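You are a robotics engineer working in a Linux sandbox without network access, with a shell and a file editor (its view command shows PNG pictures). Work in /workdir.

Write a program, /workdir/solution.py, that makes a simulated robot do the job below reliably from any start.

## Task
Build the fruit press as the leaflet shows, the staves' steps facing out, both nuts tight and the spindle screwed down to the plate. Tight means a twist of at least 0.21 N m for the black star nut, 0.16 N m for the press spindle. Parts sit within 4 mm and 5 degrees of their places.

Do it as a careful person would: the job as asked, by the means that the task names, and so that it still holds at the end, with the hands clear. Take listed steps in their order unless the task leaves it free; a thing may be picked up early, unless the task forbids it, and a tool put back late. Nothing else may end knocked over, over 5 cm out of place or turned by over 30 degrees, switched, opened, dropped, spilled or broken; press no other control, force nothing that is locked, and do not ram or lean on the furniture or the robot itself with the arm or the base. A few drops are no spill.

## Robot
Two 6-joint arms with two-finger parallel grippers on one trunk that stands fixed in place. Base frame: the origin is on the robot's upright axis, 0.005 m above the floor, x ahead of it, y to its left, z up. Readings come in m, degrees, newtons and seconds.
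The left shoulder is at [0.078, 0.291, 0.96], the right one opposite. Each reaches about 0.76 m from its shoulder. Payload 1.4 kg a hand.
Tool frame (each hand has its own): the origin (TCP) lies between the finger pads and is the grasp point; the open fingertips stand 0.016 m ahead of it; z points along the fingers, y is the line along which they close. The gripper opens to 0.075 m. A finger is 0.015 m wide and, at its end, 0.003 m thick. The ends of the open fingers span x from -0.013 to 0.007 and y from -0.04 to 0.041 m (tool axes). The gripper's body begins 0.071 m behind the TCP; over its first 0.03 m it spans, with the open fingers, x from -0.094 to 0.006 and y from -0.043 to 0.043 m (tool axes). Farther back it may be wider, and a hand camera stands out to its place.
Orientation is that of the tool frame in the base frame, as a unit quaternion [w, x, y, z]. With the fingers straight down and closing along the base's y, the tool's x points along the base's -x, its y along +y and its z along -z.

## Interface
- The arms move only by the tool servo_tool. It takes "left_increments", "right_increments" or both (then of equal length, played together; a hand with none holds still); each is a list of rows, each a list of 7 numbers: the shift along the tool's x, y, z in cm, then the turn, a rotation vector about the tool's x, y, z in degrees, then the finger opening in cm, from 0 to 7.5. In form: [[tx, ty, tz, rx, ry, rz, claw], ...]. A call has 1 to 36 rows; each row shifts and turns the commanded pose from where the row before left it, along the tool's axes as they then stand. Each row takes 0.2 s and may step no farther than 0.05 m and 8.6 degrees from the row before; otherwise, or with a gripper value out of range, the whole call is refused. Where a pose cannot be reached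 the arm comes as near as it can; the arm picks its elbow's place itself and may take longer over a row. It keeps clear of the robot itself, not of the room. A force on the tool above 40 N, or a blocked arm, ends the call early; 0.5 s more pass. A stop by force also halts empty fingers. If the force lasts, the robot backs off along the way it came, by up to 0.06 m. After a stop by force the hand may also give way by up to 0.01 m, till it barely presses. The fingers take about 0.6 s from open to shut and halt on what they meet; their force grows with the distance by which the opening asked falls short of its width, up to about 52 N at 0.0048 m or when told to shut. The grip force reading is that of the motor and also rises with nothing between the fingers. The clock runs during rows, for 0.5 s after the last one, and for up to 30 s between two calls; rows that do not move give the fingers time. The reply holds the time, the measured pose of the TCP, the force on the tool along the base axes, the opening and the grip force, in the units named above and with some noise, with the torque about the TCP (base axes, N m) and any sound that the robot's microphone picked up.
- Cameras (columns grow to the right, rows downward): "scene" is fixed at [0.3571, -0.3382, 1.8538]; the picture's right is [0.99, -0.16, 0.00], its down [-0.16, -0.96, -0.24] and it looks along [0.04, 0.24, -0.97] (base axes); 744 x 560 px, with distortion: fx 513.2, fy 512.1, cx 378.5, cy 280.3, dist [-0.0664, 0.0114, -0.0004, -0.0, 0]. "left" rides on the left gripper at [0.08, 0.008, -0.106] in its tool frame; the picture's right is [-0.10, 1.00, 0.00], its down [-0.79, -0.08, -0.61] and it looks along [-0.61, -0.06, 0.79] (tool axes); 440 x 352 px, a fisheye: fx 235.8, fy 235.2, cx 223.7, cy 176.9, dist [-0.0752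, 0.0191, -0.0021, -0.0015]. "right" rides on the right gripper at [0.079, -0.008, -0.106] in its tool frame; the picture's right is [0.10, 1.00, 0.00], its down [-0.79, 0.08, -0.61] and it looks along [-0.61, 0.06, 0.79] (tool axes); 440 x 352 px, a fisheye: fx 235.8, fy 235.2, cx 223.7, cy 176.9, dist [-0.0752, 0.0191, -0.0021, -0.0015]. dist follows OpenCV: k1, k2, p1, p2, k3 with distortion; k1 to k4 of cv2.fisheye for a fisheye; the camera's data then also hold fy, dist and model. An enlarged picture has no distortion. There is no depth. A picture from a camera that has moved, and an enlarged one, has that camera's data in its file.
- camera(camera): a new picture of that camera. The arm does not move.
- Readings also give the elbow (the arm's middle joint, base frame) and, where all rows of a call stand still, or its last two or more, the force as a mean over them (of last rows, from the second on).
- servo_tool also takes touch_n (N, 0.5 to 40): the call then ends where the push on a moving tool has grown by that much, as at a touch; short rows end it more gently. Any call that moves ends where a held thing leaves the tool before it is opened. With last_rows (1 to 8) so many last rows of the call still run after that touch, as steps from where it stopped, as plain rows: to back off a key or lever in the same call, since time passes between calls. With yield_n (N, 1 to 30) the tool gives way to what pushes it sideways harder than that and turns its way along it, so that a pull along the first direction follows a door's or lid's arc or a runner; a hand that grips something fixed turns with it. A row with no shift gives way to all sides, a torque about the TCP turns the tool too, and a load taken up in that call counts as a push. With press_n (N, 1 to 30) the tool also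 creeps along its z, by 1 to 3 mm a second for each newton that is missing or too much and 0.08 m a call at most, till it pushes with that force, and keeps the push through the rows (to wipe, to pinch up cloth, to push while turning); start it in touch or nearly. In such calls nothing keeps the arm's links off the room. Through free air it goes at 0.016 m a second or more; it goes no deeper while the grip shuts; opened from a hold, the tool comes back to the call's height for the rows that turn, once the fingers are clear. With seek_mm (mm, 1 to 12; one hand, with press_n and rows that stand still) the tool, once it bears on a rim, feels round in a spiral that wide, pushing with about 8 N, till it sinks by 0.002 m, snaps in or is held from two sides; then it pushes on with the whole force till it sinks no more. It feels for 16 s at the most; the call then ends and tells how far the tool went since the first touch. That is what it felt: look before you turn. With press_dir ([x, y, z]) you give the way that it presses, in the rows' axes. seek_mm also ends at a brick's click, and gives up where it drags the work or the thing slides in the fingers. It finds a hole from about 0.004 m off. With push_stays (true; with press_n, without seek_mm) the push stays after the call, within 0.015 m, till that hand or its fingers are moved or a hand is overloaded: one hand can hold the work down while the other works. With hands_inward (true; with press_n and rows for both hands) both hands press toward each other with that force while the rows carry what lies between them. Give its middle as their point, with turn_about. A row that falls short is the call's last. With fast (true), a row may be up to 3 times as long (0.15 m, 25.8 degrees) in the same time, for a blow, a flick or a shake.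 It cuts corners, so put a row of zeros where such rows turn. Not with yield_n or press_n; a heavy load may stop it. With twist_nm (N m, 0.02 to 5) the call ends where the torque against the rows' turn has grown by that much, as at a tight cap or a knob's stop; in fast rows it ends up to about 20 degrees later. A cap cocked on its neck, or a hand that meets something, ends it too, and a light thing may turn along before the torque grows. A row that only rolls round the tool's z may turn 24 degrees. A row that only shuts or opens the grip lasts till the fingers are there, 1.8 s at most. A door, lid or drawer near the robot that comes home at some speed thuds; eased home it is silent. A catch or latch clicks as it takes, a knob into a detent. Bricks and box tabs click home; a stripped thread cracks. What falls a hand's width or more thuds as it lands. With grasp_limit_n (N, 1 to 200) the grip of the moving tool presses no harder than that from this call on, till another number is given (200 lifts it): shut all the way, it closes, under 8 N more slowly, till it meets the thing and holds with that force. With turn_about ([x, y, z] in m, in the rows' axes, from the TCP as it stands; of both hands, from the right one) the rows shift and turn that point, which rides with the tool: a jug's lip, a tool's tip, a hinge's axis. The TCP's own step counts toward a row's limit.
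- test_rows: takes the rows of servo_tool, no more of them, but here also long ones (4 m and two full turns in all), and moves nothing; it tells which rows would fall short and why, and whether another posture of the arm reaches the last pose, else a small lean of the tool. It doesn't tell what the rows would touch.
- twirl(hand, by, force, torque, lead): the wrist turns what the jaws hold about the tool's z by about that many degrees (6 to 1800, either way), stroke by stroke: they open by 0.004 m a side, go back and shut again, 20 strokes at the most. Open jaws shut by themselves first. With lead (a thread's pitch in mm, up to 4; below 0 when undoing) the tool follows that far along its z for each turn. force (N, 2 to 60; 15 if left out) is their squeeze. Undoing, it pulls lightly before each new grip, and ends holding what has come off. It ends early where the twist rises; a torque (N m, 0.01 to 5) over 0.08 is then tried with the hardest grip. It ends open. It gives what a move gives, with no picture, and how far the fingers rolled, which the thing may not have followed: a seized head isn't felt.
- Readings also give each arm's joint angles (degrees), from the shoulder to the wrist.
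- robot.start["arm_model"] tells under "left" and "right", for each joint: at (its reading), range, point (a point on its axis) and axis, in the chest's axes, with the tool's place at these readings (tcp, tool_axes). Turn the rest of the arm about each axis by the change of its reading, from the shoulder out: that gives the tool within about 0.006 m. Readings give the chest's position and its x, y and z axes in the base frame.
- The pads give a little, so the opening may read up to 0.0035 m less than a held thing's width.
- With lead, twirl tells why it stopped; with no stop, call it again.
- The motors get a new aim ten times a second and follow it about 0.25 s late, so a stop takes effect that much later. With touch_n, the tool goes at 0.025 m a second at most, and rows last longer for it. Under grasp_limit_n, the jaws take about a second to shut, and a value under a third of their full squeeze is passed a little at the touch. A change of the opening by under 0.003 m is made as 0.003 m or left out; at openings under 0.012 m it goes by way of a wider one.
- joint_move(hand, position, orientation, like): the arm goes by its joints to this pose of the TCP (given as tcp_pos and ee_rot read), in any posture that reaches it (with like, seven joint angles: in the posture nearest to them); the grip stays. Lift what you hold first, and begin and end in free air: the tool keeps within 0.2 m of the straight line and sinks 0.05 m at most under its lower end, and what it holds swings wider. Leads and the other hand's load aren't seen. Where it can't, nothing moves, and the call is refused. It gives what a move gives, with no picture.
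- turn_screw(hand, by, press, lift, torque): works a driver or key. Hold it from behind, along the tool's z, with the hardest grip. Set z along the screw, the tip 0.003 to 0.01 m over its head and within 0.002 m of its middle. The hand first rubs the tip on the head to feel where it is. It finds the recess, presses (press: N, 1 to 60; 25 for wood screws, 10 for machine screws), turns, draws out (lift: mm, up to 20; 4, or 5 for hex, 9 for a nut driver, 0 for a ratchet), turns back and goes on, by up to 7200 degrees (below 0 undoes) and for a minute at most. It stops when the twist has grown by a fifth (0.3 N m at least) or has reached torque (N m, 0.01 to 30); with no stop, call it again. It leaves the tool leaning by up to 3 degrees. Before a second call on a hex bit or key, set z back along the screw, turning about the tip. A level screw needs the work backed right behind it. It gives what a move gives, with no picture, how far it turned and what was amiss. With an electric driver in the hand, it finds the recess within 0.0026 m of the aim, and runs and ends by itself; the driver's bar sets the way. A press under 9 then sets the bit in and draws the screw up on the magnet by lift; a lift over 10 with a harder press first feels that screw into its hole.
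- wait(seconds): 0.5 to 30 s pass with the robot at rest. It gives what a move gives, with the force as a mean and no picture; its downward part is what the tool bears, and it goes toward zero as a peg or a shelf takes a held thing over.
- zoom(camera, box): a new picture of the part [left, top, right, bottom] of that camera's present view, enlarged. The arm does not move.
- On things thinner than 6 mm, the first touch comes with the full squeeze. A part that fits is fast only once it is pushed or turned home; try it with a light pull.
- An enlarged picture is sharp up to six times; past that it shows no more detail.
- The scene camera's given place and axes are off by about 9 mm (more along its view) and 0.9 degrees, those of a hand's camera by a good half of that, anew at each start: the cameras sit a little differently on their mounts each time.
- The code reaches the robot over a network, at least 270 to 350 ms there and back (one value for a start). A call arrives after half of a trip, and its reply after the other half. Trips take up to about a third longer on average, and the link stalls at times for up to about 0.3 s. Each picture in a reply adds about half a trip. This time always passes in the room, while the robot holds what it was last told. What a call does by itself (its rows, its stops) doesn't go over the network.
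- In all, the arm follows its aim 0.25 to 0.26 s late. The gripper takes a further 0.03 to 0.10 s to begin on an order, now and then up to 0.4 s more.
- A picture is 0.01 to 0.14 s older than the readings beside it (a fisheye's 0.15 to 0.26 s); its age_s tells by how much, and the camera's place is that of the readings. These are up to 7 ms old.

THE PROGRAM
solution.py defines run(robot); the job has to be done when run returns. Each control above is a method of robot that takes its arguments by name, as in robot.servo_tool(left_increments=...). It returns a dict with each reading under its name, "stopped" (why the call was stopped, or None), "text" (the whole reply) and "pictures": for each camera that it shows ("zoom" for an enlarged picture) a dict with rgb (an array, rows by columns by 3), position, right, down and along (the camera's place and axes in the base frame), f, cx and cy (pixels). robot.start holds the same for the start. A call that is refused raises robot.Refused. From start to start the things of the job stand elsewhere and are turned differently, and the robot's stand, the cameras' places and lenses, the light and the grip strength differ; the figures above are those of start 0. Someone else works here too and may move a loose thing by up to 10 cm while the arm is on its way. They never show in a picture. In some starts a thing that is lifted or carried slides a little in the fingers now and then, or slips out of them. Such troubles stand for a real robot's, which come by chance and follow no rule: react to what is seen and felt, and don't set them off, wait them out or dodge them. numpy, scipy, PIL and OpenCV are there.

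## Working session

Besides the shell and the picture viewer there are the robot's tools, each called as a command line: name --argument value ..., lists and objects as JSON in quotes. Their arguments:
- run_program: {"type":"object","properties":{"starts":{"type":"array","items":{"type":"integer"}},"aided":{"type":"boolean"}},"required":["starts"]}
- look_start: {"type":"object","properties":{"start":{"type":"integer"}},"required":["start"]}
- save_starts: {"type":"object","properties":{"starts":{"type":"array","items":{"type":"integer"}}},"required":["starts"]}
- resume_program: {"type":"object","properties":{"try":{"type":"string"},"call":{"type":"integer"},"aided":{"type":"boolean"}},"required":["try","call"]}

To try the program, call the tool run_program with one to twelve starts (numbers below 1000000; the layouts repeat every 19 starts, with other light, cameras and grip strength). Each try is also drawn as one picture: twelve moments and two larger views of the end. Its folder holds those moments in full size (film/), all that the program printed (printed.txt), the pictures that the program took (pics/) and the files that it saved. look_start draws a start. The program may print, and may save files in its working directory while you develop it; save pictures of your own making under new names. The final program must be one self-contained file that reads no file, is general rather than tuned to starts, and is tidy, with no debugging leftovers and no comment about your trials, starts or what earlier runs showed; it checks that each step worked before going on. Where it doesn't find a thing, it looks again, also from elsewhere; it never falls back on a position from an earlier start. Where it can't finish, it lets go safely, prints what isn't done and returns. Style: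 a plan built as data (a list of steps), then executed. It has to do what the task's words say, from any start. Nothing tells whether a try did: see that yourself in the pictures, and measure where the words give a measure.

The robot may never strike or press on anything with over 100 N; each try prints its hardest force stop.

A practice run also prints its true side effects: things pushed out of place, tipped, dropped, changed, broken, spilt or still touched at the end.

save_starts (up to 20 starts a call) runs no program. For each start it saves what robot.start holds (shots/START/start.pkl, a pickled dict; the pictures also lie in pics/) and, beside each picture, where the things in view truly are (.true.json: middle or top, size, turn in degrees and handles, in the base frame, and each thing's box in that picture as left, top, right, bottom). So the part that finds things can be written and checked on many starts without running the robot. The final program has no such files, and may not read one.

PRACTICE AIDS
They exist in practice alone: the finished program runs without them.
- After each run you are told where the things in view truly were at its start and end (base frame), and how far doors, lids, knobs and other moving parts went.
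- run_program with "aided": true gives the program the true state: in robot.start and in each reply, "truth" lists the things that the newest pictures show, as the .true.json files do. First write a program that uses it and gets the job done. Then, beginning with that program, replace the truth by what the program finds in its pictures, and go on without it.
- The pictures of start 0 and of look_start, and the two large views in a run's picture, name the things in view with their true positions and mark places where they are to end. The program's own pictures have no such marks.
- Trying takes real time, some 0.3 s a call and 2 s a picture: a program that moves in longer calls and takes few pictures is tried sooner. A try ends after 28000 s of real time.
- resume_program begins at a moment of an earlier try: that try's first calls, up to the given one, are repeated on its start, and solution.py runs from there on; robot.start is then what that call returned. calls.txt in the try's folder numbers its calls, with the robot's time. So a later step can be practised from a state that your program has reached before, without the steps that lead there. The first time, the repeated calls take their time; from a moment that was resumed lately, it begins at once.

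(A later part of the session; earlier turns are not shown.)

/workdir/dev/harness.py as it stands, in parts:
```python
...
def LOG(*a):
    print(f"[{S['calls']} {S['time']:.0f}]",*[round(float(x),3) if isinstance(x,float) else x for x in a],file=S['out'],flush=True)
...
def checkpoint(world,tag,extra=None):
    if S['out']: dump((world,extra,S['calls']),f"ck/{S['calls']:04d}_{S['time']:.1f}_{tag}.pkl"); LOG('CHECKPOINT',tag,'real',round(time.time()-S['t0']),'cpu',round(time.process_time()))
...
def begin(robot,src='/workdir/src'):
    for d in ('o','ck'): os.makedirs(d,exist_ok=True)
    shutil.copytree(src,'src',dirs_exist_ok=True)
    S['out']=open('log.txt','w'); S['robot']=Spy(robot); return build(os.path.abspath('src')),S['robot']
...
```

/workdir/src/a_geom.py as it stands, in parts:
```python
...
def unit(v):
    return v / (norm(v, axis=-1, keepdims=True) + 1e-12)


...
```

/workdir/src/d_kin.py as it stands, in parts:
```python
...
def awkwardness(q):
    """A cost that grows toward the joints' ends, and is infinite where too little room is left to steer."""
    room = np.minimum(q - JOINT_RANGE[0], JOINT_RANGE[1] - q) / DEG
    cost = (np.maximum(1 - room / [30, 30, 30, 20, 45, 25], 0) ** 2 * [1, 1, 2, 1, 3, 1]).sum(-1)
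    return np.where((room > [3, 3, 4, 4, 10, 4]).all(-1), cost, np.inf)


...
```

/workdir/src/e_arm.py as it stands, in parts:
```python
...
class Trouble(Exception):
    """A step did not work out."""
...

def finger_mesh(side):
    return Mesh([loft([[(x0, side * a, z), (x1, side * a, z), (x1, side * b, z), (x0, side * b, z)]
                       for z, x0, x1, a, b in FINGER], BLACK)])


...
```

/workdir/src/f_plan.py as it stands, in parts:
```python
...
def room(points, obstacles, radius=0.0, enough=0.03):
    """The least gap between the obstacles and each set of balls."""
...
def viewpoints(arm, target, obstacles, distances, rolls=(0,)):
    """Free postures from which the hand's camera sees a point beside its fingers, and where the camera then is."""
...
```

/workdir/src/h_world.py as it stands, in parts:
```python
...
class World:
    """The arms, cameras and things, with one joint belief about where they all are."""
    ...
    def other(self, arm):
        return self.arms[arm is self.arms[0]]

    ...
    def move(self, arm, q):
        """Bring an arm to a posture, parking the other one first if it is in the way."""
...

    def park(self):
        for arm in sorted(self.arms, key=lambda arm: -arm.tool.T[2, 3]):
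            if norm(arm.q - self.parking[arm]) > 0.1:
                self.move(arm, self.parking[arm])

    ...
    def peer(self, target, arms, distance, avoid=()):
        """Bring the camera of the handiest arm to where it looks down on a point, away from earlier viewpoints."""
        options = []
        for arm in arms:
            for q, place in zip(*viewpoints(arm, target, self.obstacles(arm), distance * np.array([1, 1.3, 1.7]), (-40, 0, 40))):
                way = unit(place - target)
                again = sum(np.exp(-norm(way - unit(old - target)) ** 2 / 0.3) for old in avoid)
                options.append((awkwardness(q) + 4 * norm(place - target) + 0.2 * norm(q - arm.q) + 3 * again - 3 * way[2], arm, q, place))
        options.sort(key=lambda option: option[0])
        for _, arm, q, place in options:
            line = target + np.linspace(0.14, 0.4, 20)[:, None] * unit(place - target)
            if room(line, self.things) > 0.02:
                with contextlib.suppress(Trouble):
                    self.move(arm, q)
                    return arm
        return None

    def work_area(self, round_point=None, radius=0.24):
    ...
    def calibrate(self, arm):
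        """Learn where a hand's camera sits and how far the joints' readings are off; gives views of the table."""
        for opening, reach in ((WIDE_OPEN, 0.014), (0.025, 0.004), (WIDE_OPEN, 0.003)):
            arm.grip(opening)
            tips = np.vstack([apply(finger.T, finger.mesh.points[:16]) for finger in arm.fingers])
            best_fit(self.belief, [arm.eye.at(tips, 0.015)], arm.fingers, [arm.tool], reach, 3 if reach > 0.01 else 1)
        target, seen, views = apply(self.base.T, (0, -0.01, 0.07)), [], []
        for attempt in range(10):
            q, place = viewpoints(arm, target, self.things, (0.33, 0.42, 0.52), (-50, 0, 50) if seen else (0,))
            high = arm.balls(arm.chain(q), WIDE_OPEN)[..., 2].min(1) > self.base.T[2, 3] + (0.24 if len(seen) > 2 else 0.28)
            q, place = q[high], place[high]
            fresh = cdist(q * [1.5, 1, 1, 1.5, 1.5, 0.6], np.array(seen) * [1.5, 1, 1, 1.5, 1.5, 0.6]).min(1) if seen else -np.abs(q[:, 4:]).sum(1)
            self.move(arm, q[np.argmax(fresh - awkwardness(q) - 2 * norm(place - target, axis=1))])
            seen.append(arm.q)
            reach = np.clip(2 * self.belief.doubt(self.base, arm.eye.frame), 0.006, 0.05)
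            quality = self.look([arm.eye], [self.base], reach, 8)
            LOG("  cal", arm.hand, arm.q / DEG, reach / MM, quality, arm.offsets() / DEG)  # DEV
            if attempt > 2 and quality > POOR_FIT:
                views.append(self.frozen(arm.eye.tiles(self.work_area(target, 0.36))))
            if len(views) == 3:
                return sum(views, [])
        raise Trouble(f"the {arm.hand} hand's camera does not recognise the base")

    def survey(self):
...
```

run_program --starts '[0,1,2,3,4,5,6,7,8,9]'

```text
start 0: the program ran to its end; ended at 118 s after 72 calls; force stops 0; side effects: none; picture: runs/015_start0/film.png
truly, at the start (base frame, m): fruit press base middle [0.561, -0.039, 0.839], turned -84.0 degrees; white juice cup middle [0.406, -0.288, 0.752], turned 168.0 degrees; oak stave middle [0.403, 0.362, 0.783], turned 146.0 degrees; oak stave middle [0.39, 0.087, 0.783], turned 12.0 degrees; oak stave middle [0.331, 0.073, 0.783], turned -130.0 degrees; oak stave middle [0.322, 0.203, 0.783], turned 155.0 degrees; oak stave middle [0.534, 0.353, 0.783], turned -41.0 degrees; oak stave middle [0.493, 0.198, 0.783], turned 101.0 degrees; oak stave middle [0.403, 0.036, 0.783], turned -81.0 degrees; oak stave middle [0.317, 0.252, 0.783], turned 161.0 degrees; wide black hoop middle [0.594, 0.218, 0.743], turned -90.0 degrees; narrow steel hoop middle [0.665, -0.31, 0.743], turned -81.0 degrees; oak pressing plate middle [0.509, -0.286, 0.783], turned 98.0 degrees; red crossbar middle [0.592, -0.483, 0.746], turned 177.0 degrees; black star nut middle [0.381, -0.16, 0.743], turned -113.0 degrees; black star nut middle [0.374, -0.089, 0.743], turned 11.0 degrees
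truly, at the end (base frame, m): fruit press base middle [0.561, -0.039, 0.839], turned -84.0 degrees; white juice cup middle [0.406, -0.288, 0.752], turned 168.0 degrees; oak stave middle [0.403, 0.362, 0.783], turned 146.0 degrees; oak stave middle [0.39, 0.087, 0.783], turned 12.0 degrees; oak stave middle [0.331, 0.073, 0.783], turned -130.0 degrees; oak stave middle [0.322, 0.203, 0.783], turned 155.0 degrees; oak stave middle [0.534, 0.353, 0.783], turned -41.0 degrees; oak stave middle [0.493, 0.198, 0.783], turned 101.0 degrees; oak stave middle [0.403, 0.036, 0.783], turned -81.0 degrees; oak stave middle [0.317, 0.252, 0.783], turned 161.0 degrees; wide black hoop middle [0.594, 0.218, 0.743], turned -90.0 degrees; narrow steel hoop middle [0.665, -0.31, 0.743], turned -81.0 degrees; oak pressing plate middle [0.509, -0.286, 0.783], turned 98.0 degrees; red crossbar middle [0.592, -0.483, 0.746], turned 177.0 degrees; black star nut middle [0.381, -0.16, 0.743], turned -113.0 degrees; black star nut middle [0.374, -0.089, 0.743], turned 11.0 degrees

start 1: the program ran to its end; ended at 124 s after 74 calls; force stops 0; side effects: none; picture: runs/015_start1/film.png
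truly, at the start (base frame, m): fruit press base middle [0.649, -0.097, 0.85], turned -85.0 degrees; white juice cup middle [0.47, -0.132, 0.763], turned -85.0 degrees; oak stave middle [0.79, 0.252, 0.794], turned -6.0 degrees; oak stave middle [0.447, 0.342, 0.794], turned -171.0 degrees; oak stave middle [0.633, 0.294, 0.794], turned 165.0 degrees; oak stave middle [0.444, 0.308, 0.794], turned -172.0 degrees; oak stave middle [0.388, 0.24, 0.794], turned 18.0 degrees; oak stave middle [0.505, 0.318, 0.794], turned -62.0 degrees; oak stave middle [0.41, 0.134, 0.794], turned 85.0 degrees; oak stave middle [0.571, 0.086, 0.794], turned -31.0 degrees; wide black hoop middle [0.7, 0.135, 0.754], turned 3.0 degrees; narrow steel hoop middle [0.729, -0.345, 0.754], turned -85.0 degrees; oak pressing plate middle [0.518, -0.33, 0.794], turned -97.0 degrees; red crossbar middle [0.423, -0.317, 0.757], turned -86.0 degrees; black star nut middle [0.484, 0.008, 0.754], turned 78.0 degrees; black star nut middle [0.483, -0.05, 0.754], turned -92.0 degrees
truly, at the end (base frame, m): fruit press base middle [0.649, -0.097, 0.85], turned -85.0 degrees; white juice cup middle [0.47, -0.132, 0.763], turned -85.0 degrees; oak stave middle [0.79, 0.252, 0.794], turned -6.0 degrees; oak stave middle [0.447, 0.342, 0.794], turned -171.0 degrees; oak stave middle [0.633, 0.294, 0.794], turned 165.0 degrees; oak stave middle [0.444, 0.308, 0.794], turned -172.0 degrees; oak stave middle [0.388, 0.24, 0.794], turned 18.0 degrees; oak stave middle [0.505, 0.318, 0.794], turned -62.0 degrees; oak stave middle [0.41, 0.134, 0.794], turned 85.0 degrees; oak stave middle [0.571, 0.086, 0.794], turned -31.0 degrees; wide black hoop middle [0.7, 0.135, 0.754], turned 3.0 degrees; narrow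 steel hoop middle [0.729, -0.345, 0.754], turned -85.0 degrees; oak pressing plate middle [0.518, -0.33, 0.794], turned -97.0 degrees; red crossbar middle [0.423, -0.317, 0.757], turned -86.0 degrees; black star nut middle [0.484, 0.008, 0.754], turned 78.0 degrees; black star nut middle [0.483, -0.05, 0.754], turned -92.0 degrees

start 2: the program ran to its end; ended at 126 s after 73 calls; force stops 0; side effects: none; picture: runs/015_start2/film.png
truly, at the start (base frame, m): fruit press base middle [0.55, -0.05, 0.838], turned -89.0 degrees; white juice cup middle [0.368, -0.147, 0.752], turned -88.0 degrees; oak stave middle [0.692, 0.303, 0.782], turned -55.0 degrees; oak stave middle [0.421, 0.394, 0.782], turned 66.0 degrees; oak stave middle [0.3, 0.137, 0.782], turned 97.0 degrees; oak stave middle [0.295, 0.227, 0.782], turned 7.0 degrees; oak stave middle [0.459, 0.222, 0.782], turned 85.0 degrees; oak stave middle [0.286, 0.338, 0.782], turned 143.0 degrees; oak stave middle [0.361, 0.072, 0.782], turned -157.0 degrees; oak stave middle [0.518, 0.117, 0.782], turned -17.0 degrees; wide black hoop middle [0.553, 0.242, 0.743], turned -84.0 degrees; narrow steel hoop middle [0.653, -0.303, 0.743], turned -83.0 degrees; oak pressing plate middle [0.496, -0.276, 0.783], turned -111.0 degrees; red crossbar middle [0.36, -0.318, 0.746], turned -87.0 degrees; black star nut middle [0.323, 0.019, 0.743], turned 136.0 degrees; black star nut middle [0.356, -0.035, 0.743], turned 20.0 degrees
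truly, at the end (base frame, m): fruit press base middle [0.55, -0.05, 0.838], turned -89.0 degrees; white juice cup middle [0.368, -0.147, 0.752], turned -88.0 degrees; oak stave middle [0.692, 0.303, 0.782], turned -55.0 degrees; oak stave middle [0.421, 0.394, 0.782], turned 66.0 degrees; oak stave middle [0.3, 0.137, 0.782], turned 97.0 degrees; oak stave middle [0.295, 0.227, 0.782], turned 7.0 degrees; oak stave middle [0.459, 0.222, 0.782], turned 85.0 degrees; oak stave middle [0.286, 0.338, 0.782], turned 143.0 degrees; oak stave middle [0.361, 0.072, 0.782], turned -157.0 degrees; oak stave middle [0.518, 0.117, 0.782], turned -17.0 degrees; wide black hoop middle [0.553, 0.242, 0.743], turned -84.0 degrees; narrow steel hoop middle [0.653, -0.303, 0.743], turned -83.0 degrees; oak pressing plate middle [0.496, -0.276, 0.783], turned -111.0 degrees; red crossbar middle [0.36, -0.318, 0.746], turned -87.0 degrees; black star nut middle [0.323, 0.019, 0.743], turned 136.0 degrees; black star nut middle [0.356, -0.035, 0.743], turned 20.0 degrees

start 3: the program ran to its end; ended at 133 s after 78 calls; force stops 0; side effects: none; picture: runs/015_start3/film.png
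truly, at the start (base frame, m): fruit press base middle [0.586, -0.2, 0.845], turned -98.0 degrees; white juice cup middle [0.343, -0.27, 0.759], turned 26.0 degrees; oak stave middle [0.363, -0.005, 0.789], turned -43.0 degrees; oak stave middle [0.56, 0.225, 0.789], turned 168.0 degrees; oak stave middle [0.361, 0.112, 0.789], turned -120.0 degrees; oak stave middle [0.401, 0.233, 0.789], turned -90.0 degrees; oak stave middle [0.519, 0.127, 0.789], turned 128.0 degrees; oak stave middle [0.345, 0.056, 0.789], turned -161.0 degrees; oak stave middle [0.497, 0.221, 0.789], turned 82.0 degrees; oak stave middle [0.509, 0.025, 0.789], turned 103.0 degrees; wide black hoop middle [0.625, 0.067, 0.75], turned -88.0 degrees; narrow steel hoop middle [0.61, -0.55, 0.75], turned -173.0 degrees; oak pressing plate middle [0.447, -0.413, 0.79], turned -85.0 degrees; red crossbar middle [0.347, -0.506, 0.753], turned -92.0 degrees; black star nut middle [0.396, -0.062, 0.75], turned -52.0 degrees; black star nut middle [0.364, -0.142, 0.75], turned 116.0 degrees
truly, at the end (base frame, m): fruit press base middle [0.586, -0.2, 0.845], turned -98.0 degrees; white juice cup middle [0.343, -0.27, 0.759], turned 26.0 degrees; oak stave middle [0.363, -0.005, 0.789], turned -43.0 degrees; oak stave middle [0.56, 0.225, 0.789], turned 168.0 degrees; oak stave middle [0.361, 0.112, 0.789], turned -120.0 degrees; oak stave middle [0.401, 0.233, 0.789], turned -90.0 degrees; oak stave middle [0.519, 0.127, 0.789], turned 128.0 degrees; oak stave middle [0.345, 0.056, 0.789], turned -161.0 degrees; oak stave middle [0.497, 0.221, 0.789], turned 82.0 degrees; oak stave middle [0.509, 0.025, 0.789], turned 103.0 degrees; wide black hoop middle [0.625, 0.067, 0.75], turned -88.0 degrees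; narrow steel hoop middle [0.61, -0.55, 0.75], turned -173.0 degrees; oak pressing plate middle [0.447, -0.413, 0.79], turned -85.0 degrees; red crossbar middle [0.347, -0.506, 0.753], turned -92.0 degrees; black star nut middle [0.396, -0.062, 0.75], turned -52.0 degrees; black star nut middle [0.364, -0.142, 0.75], turned 116.0 degrees

start 4: the program ran to its end; ended at 134 s after 72 calls; force stops 0; side effects: none; picture: runs/015_start4/film.png
truly, at the start (base frame, m): fruit press base middle [0.564, -0.092, 0.839], turned -95.0 degrees; white juice cup middle [0.367, -0.203, 0.752], turned 69.0 degrees; oak stave middle [0.452, 0.278, 0.791], turned 85.0 degrees; oak stave middle [0.554, 0.28, 0.783], turned 77.0 degrees; oak stave middle [0.385, 0.168, 0.783], turned -147.0 degrees; oak stave middle [0.376, 0.289, 0.783], turned 121.0 degrees; oak stave middle [0.387, 0.223, 0.783], turned 28.0 degrees; oak stave middle [0.587, 0.354, 0.783], turned -89.0 degrees; oak stave middle [0.422, 0.366, 0.783], turned -166.0 degrees; oak stave middle [0.357, 0.009, 0.783], turned -35.0 degrees; wide black hoop middle [0.628, 0.147, 0.743], turned -1.0 degrees; narrow steel hoop middle [0.722, -0.429, 0.743], turned 76.0 degrees; oak pressing plate middle [0.439, -0.323, 0.783], turned -93.0 degrees; red crossbar middle [0.337, -0.376, 0.746], turned 89.0 degrees; black star nut middle [0.407, 0.057, 0.743], turned 51.0 degrees; black star nut middle [0.38, -0.094, 0.743], turned 51.0 degrees
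truly, at the end (base frame, m): fruit press base middle [0.564, -0.092, 0.839], turned -95.0 degrees; white juice cup middle [0.367, -0.203, 0.752], turned 69.0 degrees; oak stave middle [0.452, 0.278, 0.791], turned 85.0 degrees; oak stave middle [0.385, 0.168, 0.783], turned -147.0 degrees; oak stave middle [0.376, 0.289, 0.783], turned 121.0 degrees; oak stave middle [0.387, 0.223, 0.783], turned 28.0 degrees; oak stave middle [0.587, 0.354, 0.783], turned -89.0 degrees; oak stave middle [0.422, 0.366, 0.783], turned -166.0 degrees; oak stave middle [0.357, 0.009, 0.783], turned -35.0 degrees; wide black hoop middle [0.628, 0.147, 0.743], turned -1.0 degrees; narrow steel hoop middle [0.722, -0.429, 0.743], turned 76.0 degrees; oak pressing plate middle [0.439, -0.323, 0.783], turned -93.0 degrees; red crossbar middle [0.337, -0.376, 0.746], turned 89.0 degrees; black star nut middle [0.407, 0.057, 0.743], turned 51.0 degrees; black star nut middle [0.38, -0.094, 0.743], turned 51.0 degrees; press spindle middle [0.538, -0.267, 0.749], turned -122.0 degrees

start 5: the program ran to its end; ended at 132 s after 76 calls; force stops 0; side effects: none; picture: runs/015_start5/film.png
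truly, at the start (base frame, m): fruit press base middle [0.68, 0.033, 0.834], turned -91.0 degrees; white juice cup middle [0.447, -0.018, 0.747], turned -114.0 degrees; oak stave middle [0.458, 0.262, 0.778], turned -31.0 degrees; oak stave middle [0.427, 0.14, 0.778], turned 131.0 degrees; oak stave middle [0.491, 0.139, 0.778], turned 14.0 degrees; oak stave middle [0.439, 0.205, 0.778], turned -26.0 degrees; oak stave middle [0.635, 0.295, 0.778], turned 10.0 degrees; oak stave middle [0.553, 0.534, 0.778], turned -119.0 degrees; oak stave middle [0.463, 0.369, 0.778], turned 82.0 degrees; oak stave middle [0.427, 0.061, 0.778], turned 170.0 degrees; wide black hoop middle [0.769, 0.283, 0.738], turned -77.0 degrees; narrow steel hoop middle [0.7, -0.21, 0.738], turned -6.0 degrees; oak pressing plate middle [0.537, -0.2, 0.778], turned -90.0 degrees; red crossbar middle [0.421, -0.219, 0.741], turned -96.0 degrees; black star nut middle [0.441, 0.313, 0.738], turned -154.0 degrees; black star nut middle [0.504, 0.079, 0.738], turned -110.0 degrees
truly, at the end (base frame, m): fruit press base middle [0.68, 0.033, 0.834], turned -91.0 degrees; white juice cup middle [0.447, -0.018, 0.747], turned -114.0 degrees; oak stave middle [0.458, 0.262, 0.778], turned -31.0 degrees; oak stave middle [0.427, 0.14, 0.778], turned 131.0 degrees; oak stave middle [0.491, 0.139, 0.778], turned 14.0 degrees; oak stave middle [0.439, 0.205, 0.778], turned -26.0 degrees; oak stave middle [0.635, 0.295, 0.778], turned 10.0 degrees; oak stave middle [0.553, 0.534, 0.778], turned -119.0 degrees; oak stave middle [0.463, 0.369, 0.778], turned 82.0 degrees; oak stave middle [0.427, 0.061, 0.778], turned 170.0 degrees; wide black hoop middle [0.769, 0.283, 0.738], turned -77.0 degrees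; narrow steel hoop middle [0.7, -0.21, 0.738], turned -6.0 degrees; oak pressing plate middle [0.537, -0.2, 0.778], turned -90.0 degrees; red crossbar middle [0.421, -0.219, 0.741], turned -96.0 degrees; black star nut middle [0.441, 0.313, 0.738], turned -154.0 degrees; black star nut middle [0.504, 0.079, 0.738], turned -110.0 degrees

start 6: the program crashed; ended at 34 s after 16 calls; force stops 0; side effects: none; picture: runs/015_start6/film.png
truly, at the start (base frame, m): fruit press base middle [0.477, -0.34, 0.845], turned -130.0 degrees; white juice cup middle [0.297, -0.29, 0.758], turned -135.0 degrees; oak stave middle [0.435, -0.068, 0.789], turned -90.0 degrees; oak stave middle [0.382, -0.185, 0.789], turned -126.0 degrees; oak stave middle [0.661, 0.095, 0.789], turned 38.0 degrees; oak stave middle [0.332, -0.195, 0.789], turned 49.0 degrees; oak stave middle [0.717, -0.295, 0.789], turned 66.0 degrees; oak stave middle [0.593, -0.449, 0.789], turned 140.0 degrees; oak stave middle [0.433, -0.136, 0.789], turned 101.0 degrees; oak stave middle [0.696, 0.062, 0.789], turned -19.0 degrees; wide black hoop middle [0.76, -0.106, 0.749], turned -117.0 degrees; narrow steel hoop middle [0.291, -0.688, 0.749], turned 15.0 degrees; oak pressing plate middle [0.279, -0.446, 0.789], turned 144.0 degrees; red crossbar middle [0.165, -0.409, 0.752], turned -126.0 degrees; black star nut middle [0.664, -0.24, 0.749], turned -155.0 degrees; black star nut middle [0.484, -0.01, 0.749], turned 162.0 degrees
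truly, at the end (base frame, m): fruit press base middle [0.477, -0.34, 0.845], turned -130.0 degrees; white juice cup middle [0.297, -0.29, 0.758], turned -135.0 degrees; oak stave middle [0.435, -0.068, 0.789], turned -90.0 degrees; oak stave middle [0.382, -0.185, 0.789], turned -126.0 degrees; oak stave middle [0.661, 0.095, 0.789], turned 38.0 degrees; oak stave middle [0.332, -0.195, 0.789], turned 49.0 degrees; oak stave middle [0.717, -0.295, 0.789], turned 66.0 degrees; oak stave middle [0.593, -0.449, 0.789], turned 140.0 degrees; oak stave middle [0.433, -0.136, 0.789], turned 101.0 degrees; oak stave middle [0.696, 0.062, 0.789], turned -19.0 degrees; wide black hoop middle [0.76, -0.106, 0.749], turned -117.0 degrees; narrow steel hoop middle [0.291, -0.688, 0.749], turned 15.0 degrees; oak pressing plate middle [0.279, -0.446, 0.789], turned 144.0 degrees; red crossbar middle [0.165, -0.409, 0.752], turned -126.0 degrees; black star nut middle [0.664, -0.24, 0.749], turned -155.0 degrees; black star nut middle [0.484, -0.01, 0.749], turned 162.0 degrees
Traceback (most recent call last):
  File "solution.py", line 6, in run
    views=w.survey()
  File "/workdir/runs/015_start6/src/h_world.py", line 193, in survey
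    views += self.calibrate(arm)
             ~~~~~~~~~~~~~~^^^^^
  File "/workdir/runs/015_start6/src/h_world.py", line 178, in calibrate
    self.move(arm, q[np.argmax(fresh - awkwardness(q) - 2 * norm(place - target, axis=1))])
    ~~~~~~~~~^^^^^^^^^^^^^^^^^^^^^^^^^^^^^^^^^^^^^^^^^^^^^^^^^^^^^^^^^^^^^^^^^^^^^^^^^^^^^^
  File "/workdir/runs/015_start6/src/h_world.py", line 47, in move
    raise Trouble(f"the {arm.hand} arm finds no free way")
press.Trouble: the left arm finds no free way

start 7: the program ran to its end; ended at 149 s after 77 calls; force stops 0; side effects: none; picture: runs/015_start7/film.png
truly, at the start (base frame, m): fruit press base middle [0.565, -0.151, 0.848], turned -128.0 degrees; white juice cup middle [0.392, -0.1, 0.761], turned 42.0 degrees; oak stave middle [0.683, 0.257, 0.792], turned -42.0 degrees; oak stave middle [0.752, 0.207, 0.792], turned -22.0 degrees; oak stave middle [0.427, 0.017, 0.792], turned -146.0 degrees; oak stave middle [0.842, 0.176, 0.792], turned -6.0 degrees; oak stave middle [0.685, -0.01, 0.764], turned 60.0 degrees; oak stave middle [0.8, -0.097, 0.792], turned -38.0 degrees; oak stave middle [0.506, 0.116, 0.792], turned 42.0 degrees; oak stave middle [0.486, 0.062, 0.792], turned -76.0 degrees; wide black hoop middle [0.759, 0.022, 0.752], turned -128.0 degrees; narrow steel hoop middle [0.51, -0.447, 0.752], turned -125.0 degrees; oak pressing plate middle [0.395, -0.337, 0.792], turned -113.0 degrees; red crossbar middle [0.183, -0.317, 0.755], turned -141.0 degrees; black star nut middle [0.478, -0.01, 0.752], turned -45.0 degrees; black star nut middle [0.443, -0.055, 0.752], turned -113.0 degrees
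truly, at the end (base frame, m): fruit press base middle [0.565, -0.151, 0.848], turned -128.0 degrees; white juice cup middle [0.392, -0.1, 0.761], turned 42.0 degrees; oak stave middle [0.683, 0.257, 0.792], turned -42.0 degrees; oak stave middle [0.752, 0.207, 0.792], turned -22.0 degrees; oak stave middle [0.427, 0.017, 0.792], turned -146.0 degrees; oak stave middle [0.842, 0.176, 0.792], turned -6.0 degrees; oak stave middle [0.685, -0.01, 0.764], turned 60.0 degrees; oak stave middle [0.8, -0.097, 0.792], turned -38.0 degrees; oak stave middle [0.506, 0.116, 0.792], turned 42.0 degrees; oak stave middle [0.486, 0.062, 0.792], turned -76.0 degrees; wide black hoop middle [0.759, 0.022, 0.752], turned -128.0 degrees; narrow steel hoop middle [0.51, -0.447, 0.752], turned -125.0 degrees; oak pressing plate middle [0.395, -0.337, 0.792], turned -113.0 degrees; red crossbar middle [0.183, -0.317, 0.755], turned -141.0 degrees; black star nut middle [0.478, -0.01, 0.752], turned -45.0 degrees; black star nut middle [0.443, -0.055, 0.752], turned -113.0 degrees

start 8: the program ran to its end; ended at 147 s after 77 calls; force stops 0; side effects: none; picture: runs/015_start8/film.png
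truly, at the start (base frame, m): fruit press base middle [0.555, -0.17, 0.84], turned -51.0 degrees; white juice cup middle [0.337, -0.053, 0.754], turned -146.0 degrees; oak stave middle [0.631, 0.243, 0.784], turned 0.0 degrees; oak stave middle [0.69, 0.313, 0.784], turned 70.0 degrees; oak stave middle [0.53, 0.084, 0.784], turned -75.0 degrees; oak stave middle [0.416, -0.014, 0.784], turned 163.0 degrees; oak stave middle [0.764, 0.305, 0.784], turned -117.0 degrees; oak stave middle [0.68, -0.07, 0.784], turned 83.0 degrees; oak stave middle [0.807, -0.019, 0.784], turned -83.0 degrees; oak stave middle [0.458, 0.1, 0.784], turned 123.0 degrees; wide black hoop middle [0.879, 0.099, 0.745], turned -30.0 degrees; narrow steel hoop middle [0.414, -0.366, 0.745], turned -138.0 degrees; oak pressing plate middle [0.323, -0.233, 0.785], turned -160.0 degrees; red crossbar middle [0.17, -0.167, 0.748], turned -142.0 degrees; black star nut middle [0.478, 0.034, 0.745], turned -176.0 degrees; black star nut middle [0.373, 0.017, 0.745], turned 34.0 degrees
truly, at the end (base frame, m): fruit press base middle [0.555, -0.17, 0.84], turned -51.0 degrees; white juice cup middle [0.337, -0.053, 0.754], turned -146.0 degrees; oak stave middle [0.631, 0.243, 0.784], turned 0.0 degrees; oak stave middle [0.69, 0.313, 0.784], turned 70.0 degrees; oak stave middle [0.53, 0.084, 0.784], turned -75.0 degrees; oak stave middle [0.416, -0.014, 0.784], turned 163.0 degrees; oak stave middle [0.764, 0.305, 0.784], turned -117.0 degrees; oak stave middle [0.68, -0.07, 0.784], turned 83.0 degrees; oak stave middle [0.807, -0.019, 0.784], turned -83.0 degrees; oak stave middle [0.458, 0.1, 0.784], turned 123.0 degrees; wide black hoop middle [0.879, 0.099, 0.745], turned -30.0 degrees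; narrow steel hoop middle [0.414, -0.366, 0.745], turned -138.0 degrees; oak pressing plate middle [0.323, -0.233, 0.785], turned -160.0 degrees; red crossbar middle [0.17, -0.167, 0.748], turned -142.0 degrees; black star nut middle [0.478, 0.034, 0.745], turned -176.0 degrees; black star nut middle [0.373, 0.017, 0.745], turned 34.0 degrees

start 9: the program ran to its end; ended at 132 s after 74 calls; force stops 0; side effects: none; picture: runs/015_start9/film.png
truly, at the start (base frame, m): fruit press base middle [0.578, -0.07, 0.836], turned -93.0 degrees; white juice cup middle [0.399, -0.114, 0.75], turned 165.0 degrees; oak stave middle [0.45, 0.35, 0.78], turned -65.0 degrees; oak stave middle [0.386, 0.173, 0.78], turned -16.0 degrees; oak stave middle [0.417, 0.065, 0.78], turned 6.0 degrees; oak stave middle [0.503, 0.359, 0.78], turned -85.0 degrees; oak stave middle [0.557, 0.172, 0.78], turned 91.0 degrees; oak stave middle [0.544, 0.116, 0.78], turned 96.0 degrees; oak stave middle [0.406, 0.02, 0.78], turned -7.0 degrees; oak stave middle [0.573, 0.329, 0.78], turned -30.0 degrees; wide black hoop middle [0.661, 0.198, 0.741], turned -97.0 degrees; narrow steel hoop middle [0.688, -0.427, 0.741], turned 137.0 degrees; oak pressing plate middle [0.47, -0.281, 0.781], turned -75.0 degrees; red crossbar middle [0.367, -0.303, 0.744], turned -93.0 degrees; black star nut middle [0.37, 0.114, 0.741], turned -50.0 degrees; black star nut middle [0.37, -0.044, 0.741], turned -102.0 degrees
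truly, at the end (base frame, m): fruit press base middle [0.578, -0.07, 0.836], turned -93.0 degrees; white juice cup middle [0.399, -0.114, 0.75], turned 165.0 degrees; oak stave middle [0.45, 0.35, 0.78], turned -65.0 degrees; oak stave middle [0.386, 0.173, 0.78], turned -16.0 degrees; oak stave middle [0.417, 0.065, 0.78], turned 6.0 degrees; oak stave middle [0.503, 0.359, 0.78], turned -85.0 degrees; oak stave middle [0.557, 0.172, 0.78], turned 91.0 degrees; oak stave middle [0.544, 0.116, 0.78], turned 96.0 degrees; oak stave middle [0.406, 0.02, 0.78], turned -7.0 degrees; oak stave middle [0.573, 0.329, 0.78], turned -30.0 degrees; wide black hoop middle [0.661, 0.198, 0.741], turned -97.0 degrees; narrow steel hoop middle [0.688, -0.427, 0.741], turned 137.0 degrees; oak pressing plate middle [0.47, -0.281, 0.781], turned -75.0 degrees; red crossbar middle [0.367, -0.303, 0.744], turned -93.0 degrees; black star nut middle [0.37, 0.114, 0.741], turned -50.0 degrees; black star nut middle [0.37, -0.044, 0.741], turned -102.0 degrees
```

```bash
cd /workdir && cat runs/015_start6/log.txt | tail; cat > solution.py <<'E'
import sys;sys.path.append('/workdir/dev')
import harness as H, traceback
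def run(robot):
    P,r=H.begin(robot)
    w=P.World(r)
    try:
        views=w.survey()
        H.checkpoint(w,'survey',views)
    except Exception as e:
        H.LOG(traceback.format_exc()); H.checkpoint(w,'crash'); print('CRASH',repr(e))
E
```

```text
[4 11]    fit 1 (0.81, 208)
[6 14]    fit 1 (0.86, 145) (0.86, 118)
[8 16]    fit 1 (0.82, 229) (0.7, 225)
[10 18]    fit 1 (0.86, 132) (0.85, 133)
[12 26]    fit 1 (0.77, 220)
[12 26]   cal left [-53.    17.51  73.01  45.6    5.69   4.81] 50.0 0.772 [0.12 0.62 0.47 2.45 0.24 0.87]
[14 29]    fit 1 (0.77, 218)
[14 29]   cal left [-69.01  20.01  67.91  47.69 -16.9  -19.39] 9.091 0.767 [0.15 0.69 0.46 2.58 0.72 1.25]
[16 33]    fit 1 (0.77, 207)
[16 33]   cal left [-39.94  26.37  58.76  53.57  24.22  25.89] 7.967 0.774 [0.43 0.84 0.47 2.56 0.93 1.29]
```

View /workdir/runs/015_start6/film.png

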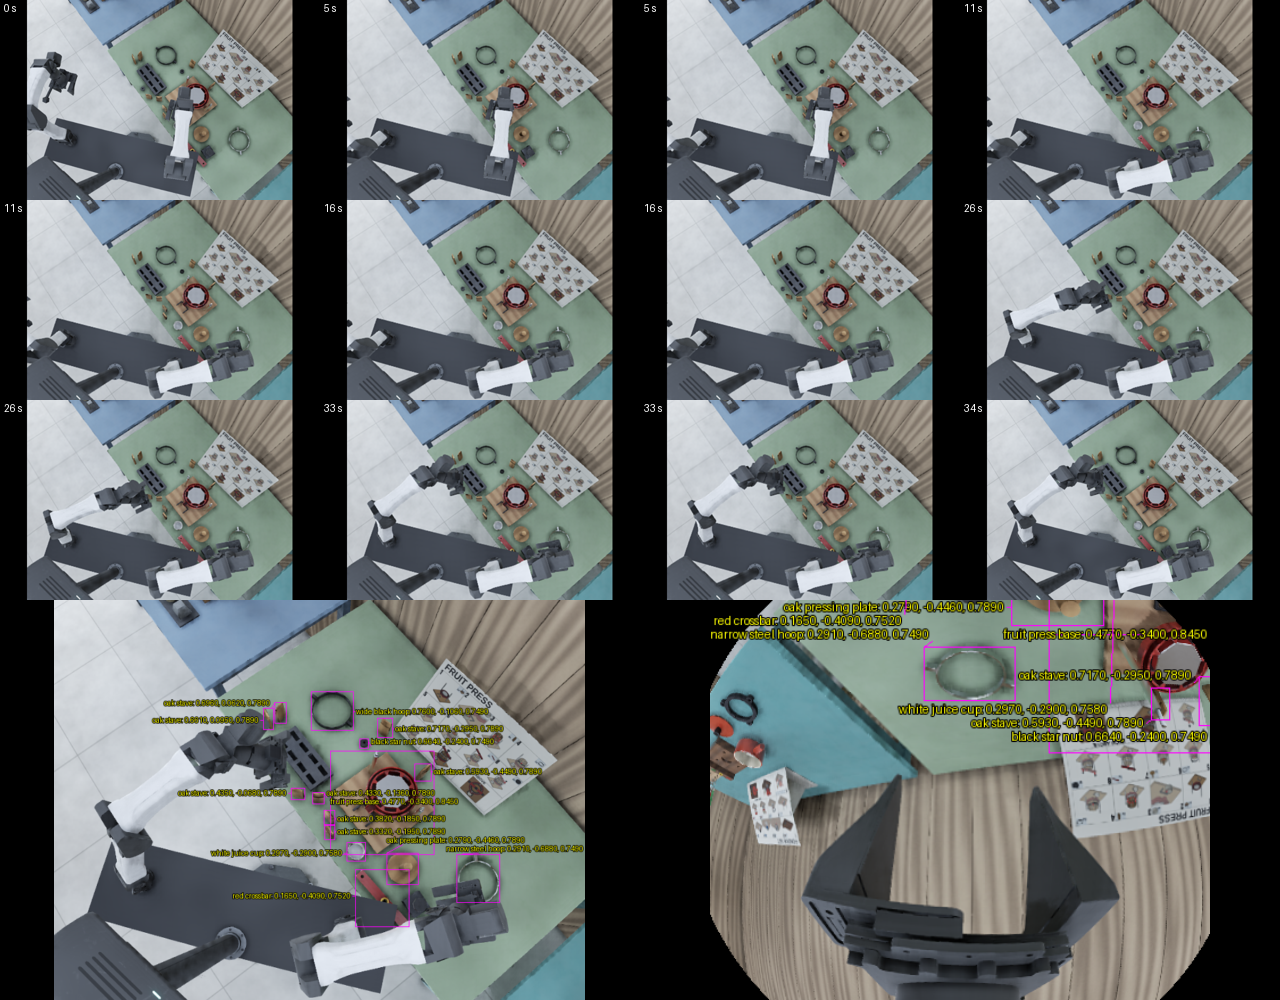

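```bash
cd /workdir && python - <<'E'
p='src/h_world.py';s=open(p).read()
s=s.replace("""    def park(self):""","""    def move_any(self, options):
        \"\"\"Make the first of some moves (arm, posture) for which there is a way; gives its arm, or None.\"\"\"
        for arm, q in itertools.islice(options, 8):
            with contextlib.suppress(Blocked):
                self.move(arm, q)
                return arm
        return None

    def park(self):""")
s=s.replace("""raise Trouble(f"the {arm.hand} arm finds no free way")""","""raise Blocked(f"the {arm.hand} arm finds no free way")""")
s=s.replace("""        for _, arm, q, place in options:
            line = target + np.linspace(0.14, 0.4, 20)[:, None] * unit(place - target)
            if room(line, self.things) > 0.02:
                with contextlib.suppress(Trouble):
                    self.move(arm, q)
                    return arm
        return None
""","""        line = np.linspace(0.14, 0.4, 20)[:, None]
        return self.move_any((arm, q) for _, arm, q, place in options if room(target + line * unit(place - target), self.things) > 0.02)
""")
s=s.replace("""            self.move(arm, q[np.argmax(fresh - awkwardness(q) - 2 * norm(place - target, axis=1))])
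""","""            self.move_any((arm, posture) for posture in q[np.argsort(awkwardness(q) + 2 * norm(place - target, axis=1) - fresh)])
""")
s=s.replace("viewpoints(arm, target, self.things, (0.33, 0.42, 0.52)","viewpoints(arm, target, [*self.things, self.other(arm)], (0.33, 0.42, 0.52)")
open(p,'w').write(s)
p='src/e_arm.py';s=open(p).read()
s=s.replace("""def finger_mesh(side):""","""class Blocked(Trouble):
    \"\"\"There is no free way to a posture.\"\"\"


def finger_mesh(side):""")
open(p,'w').write(s)
E
```

```text
(no output)
```

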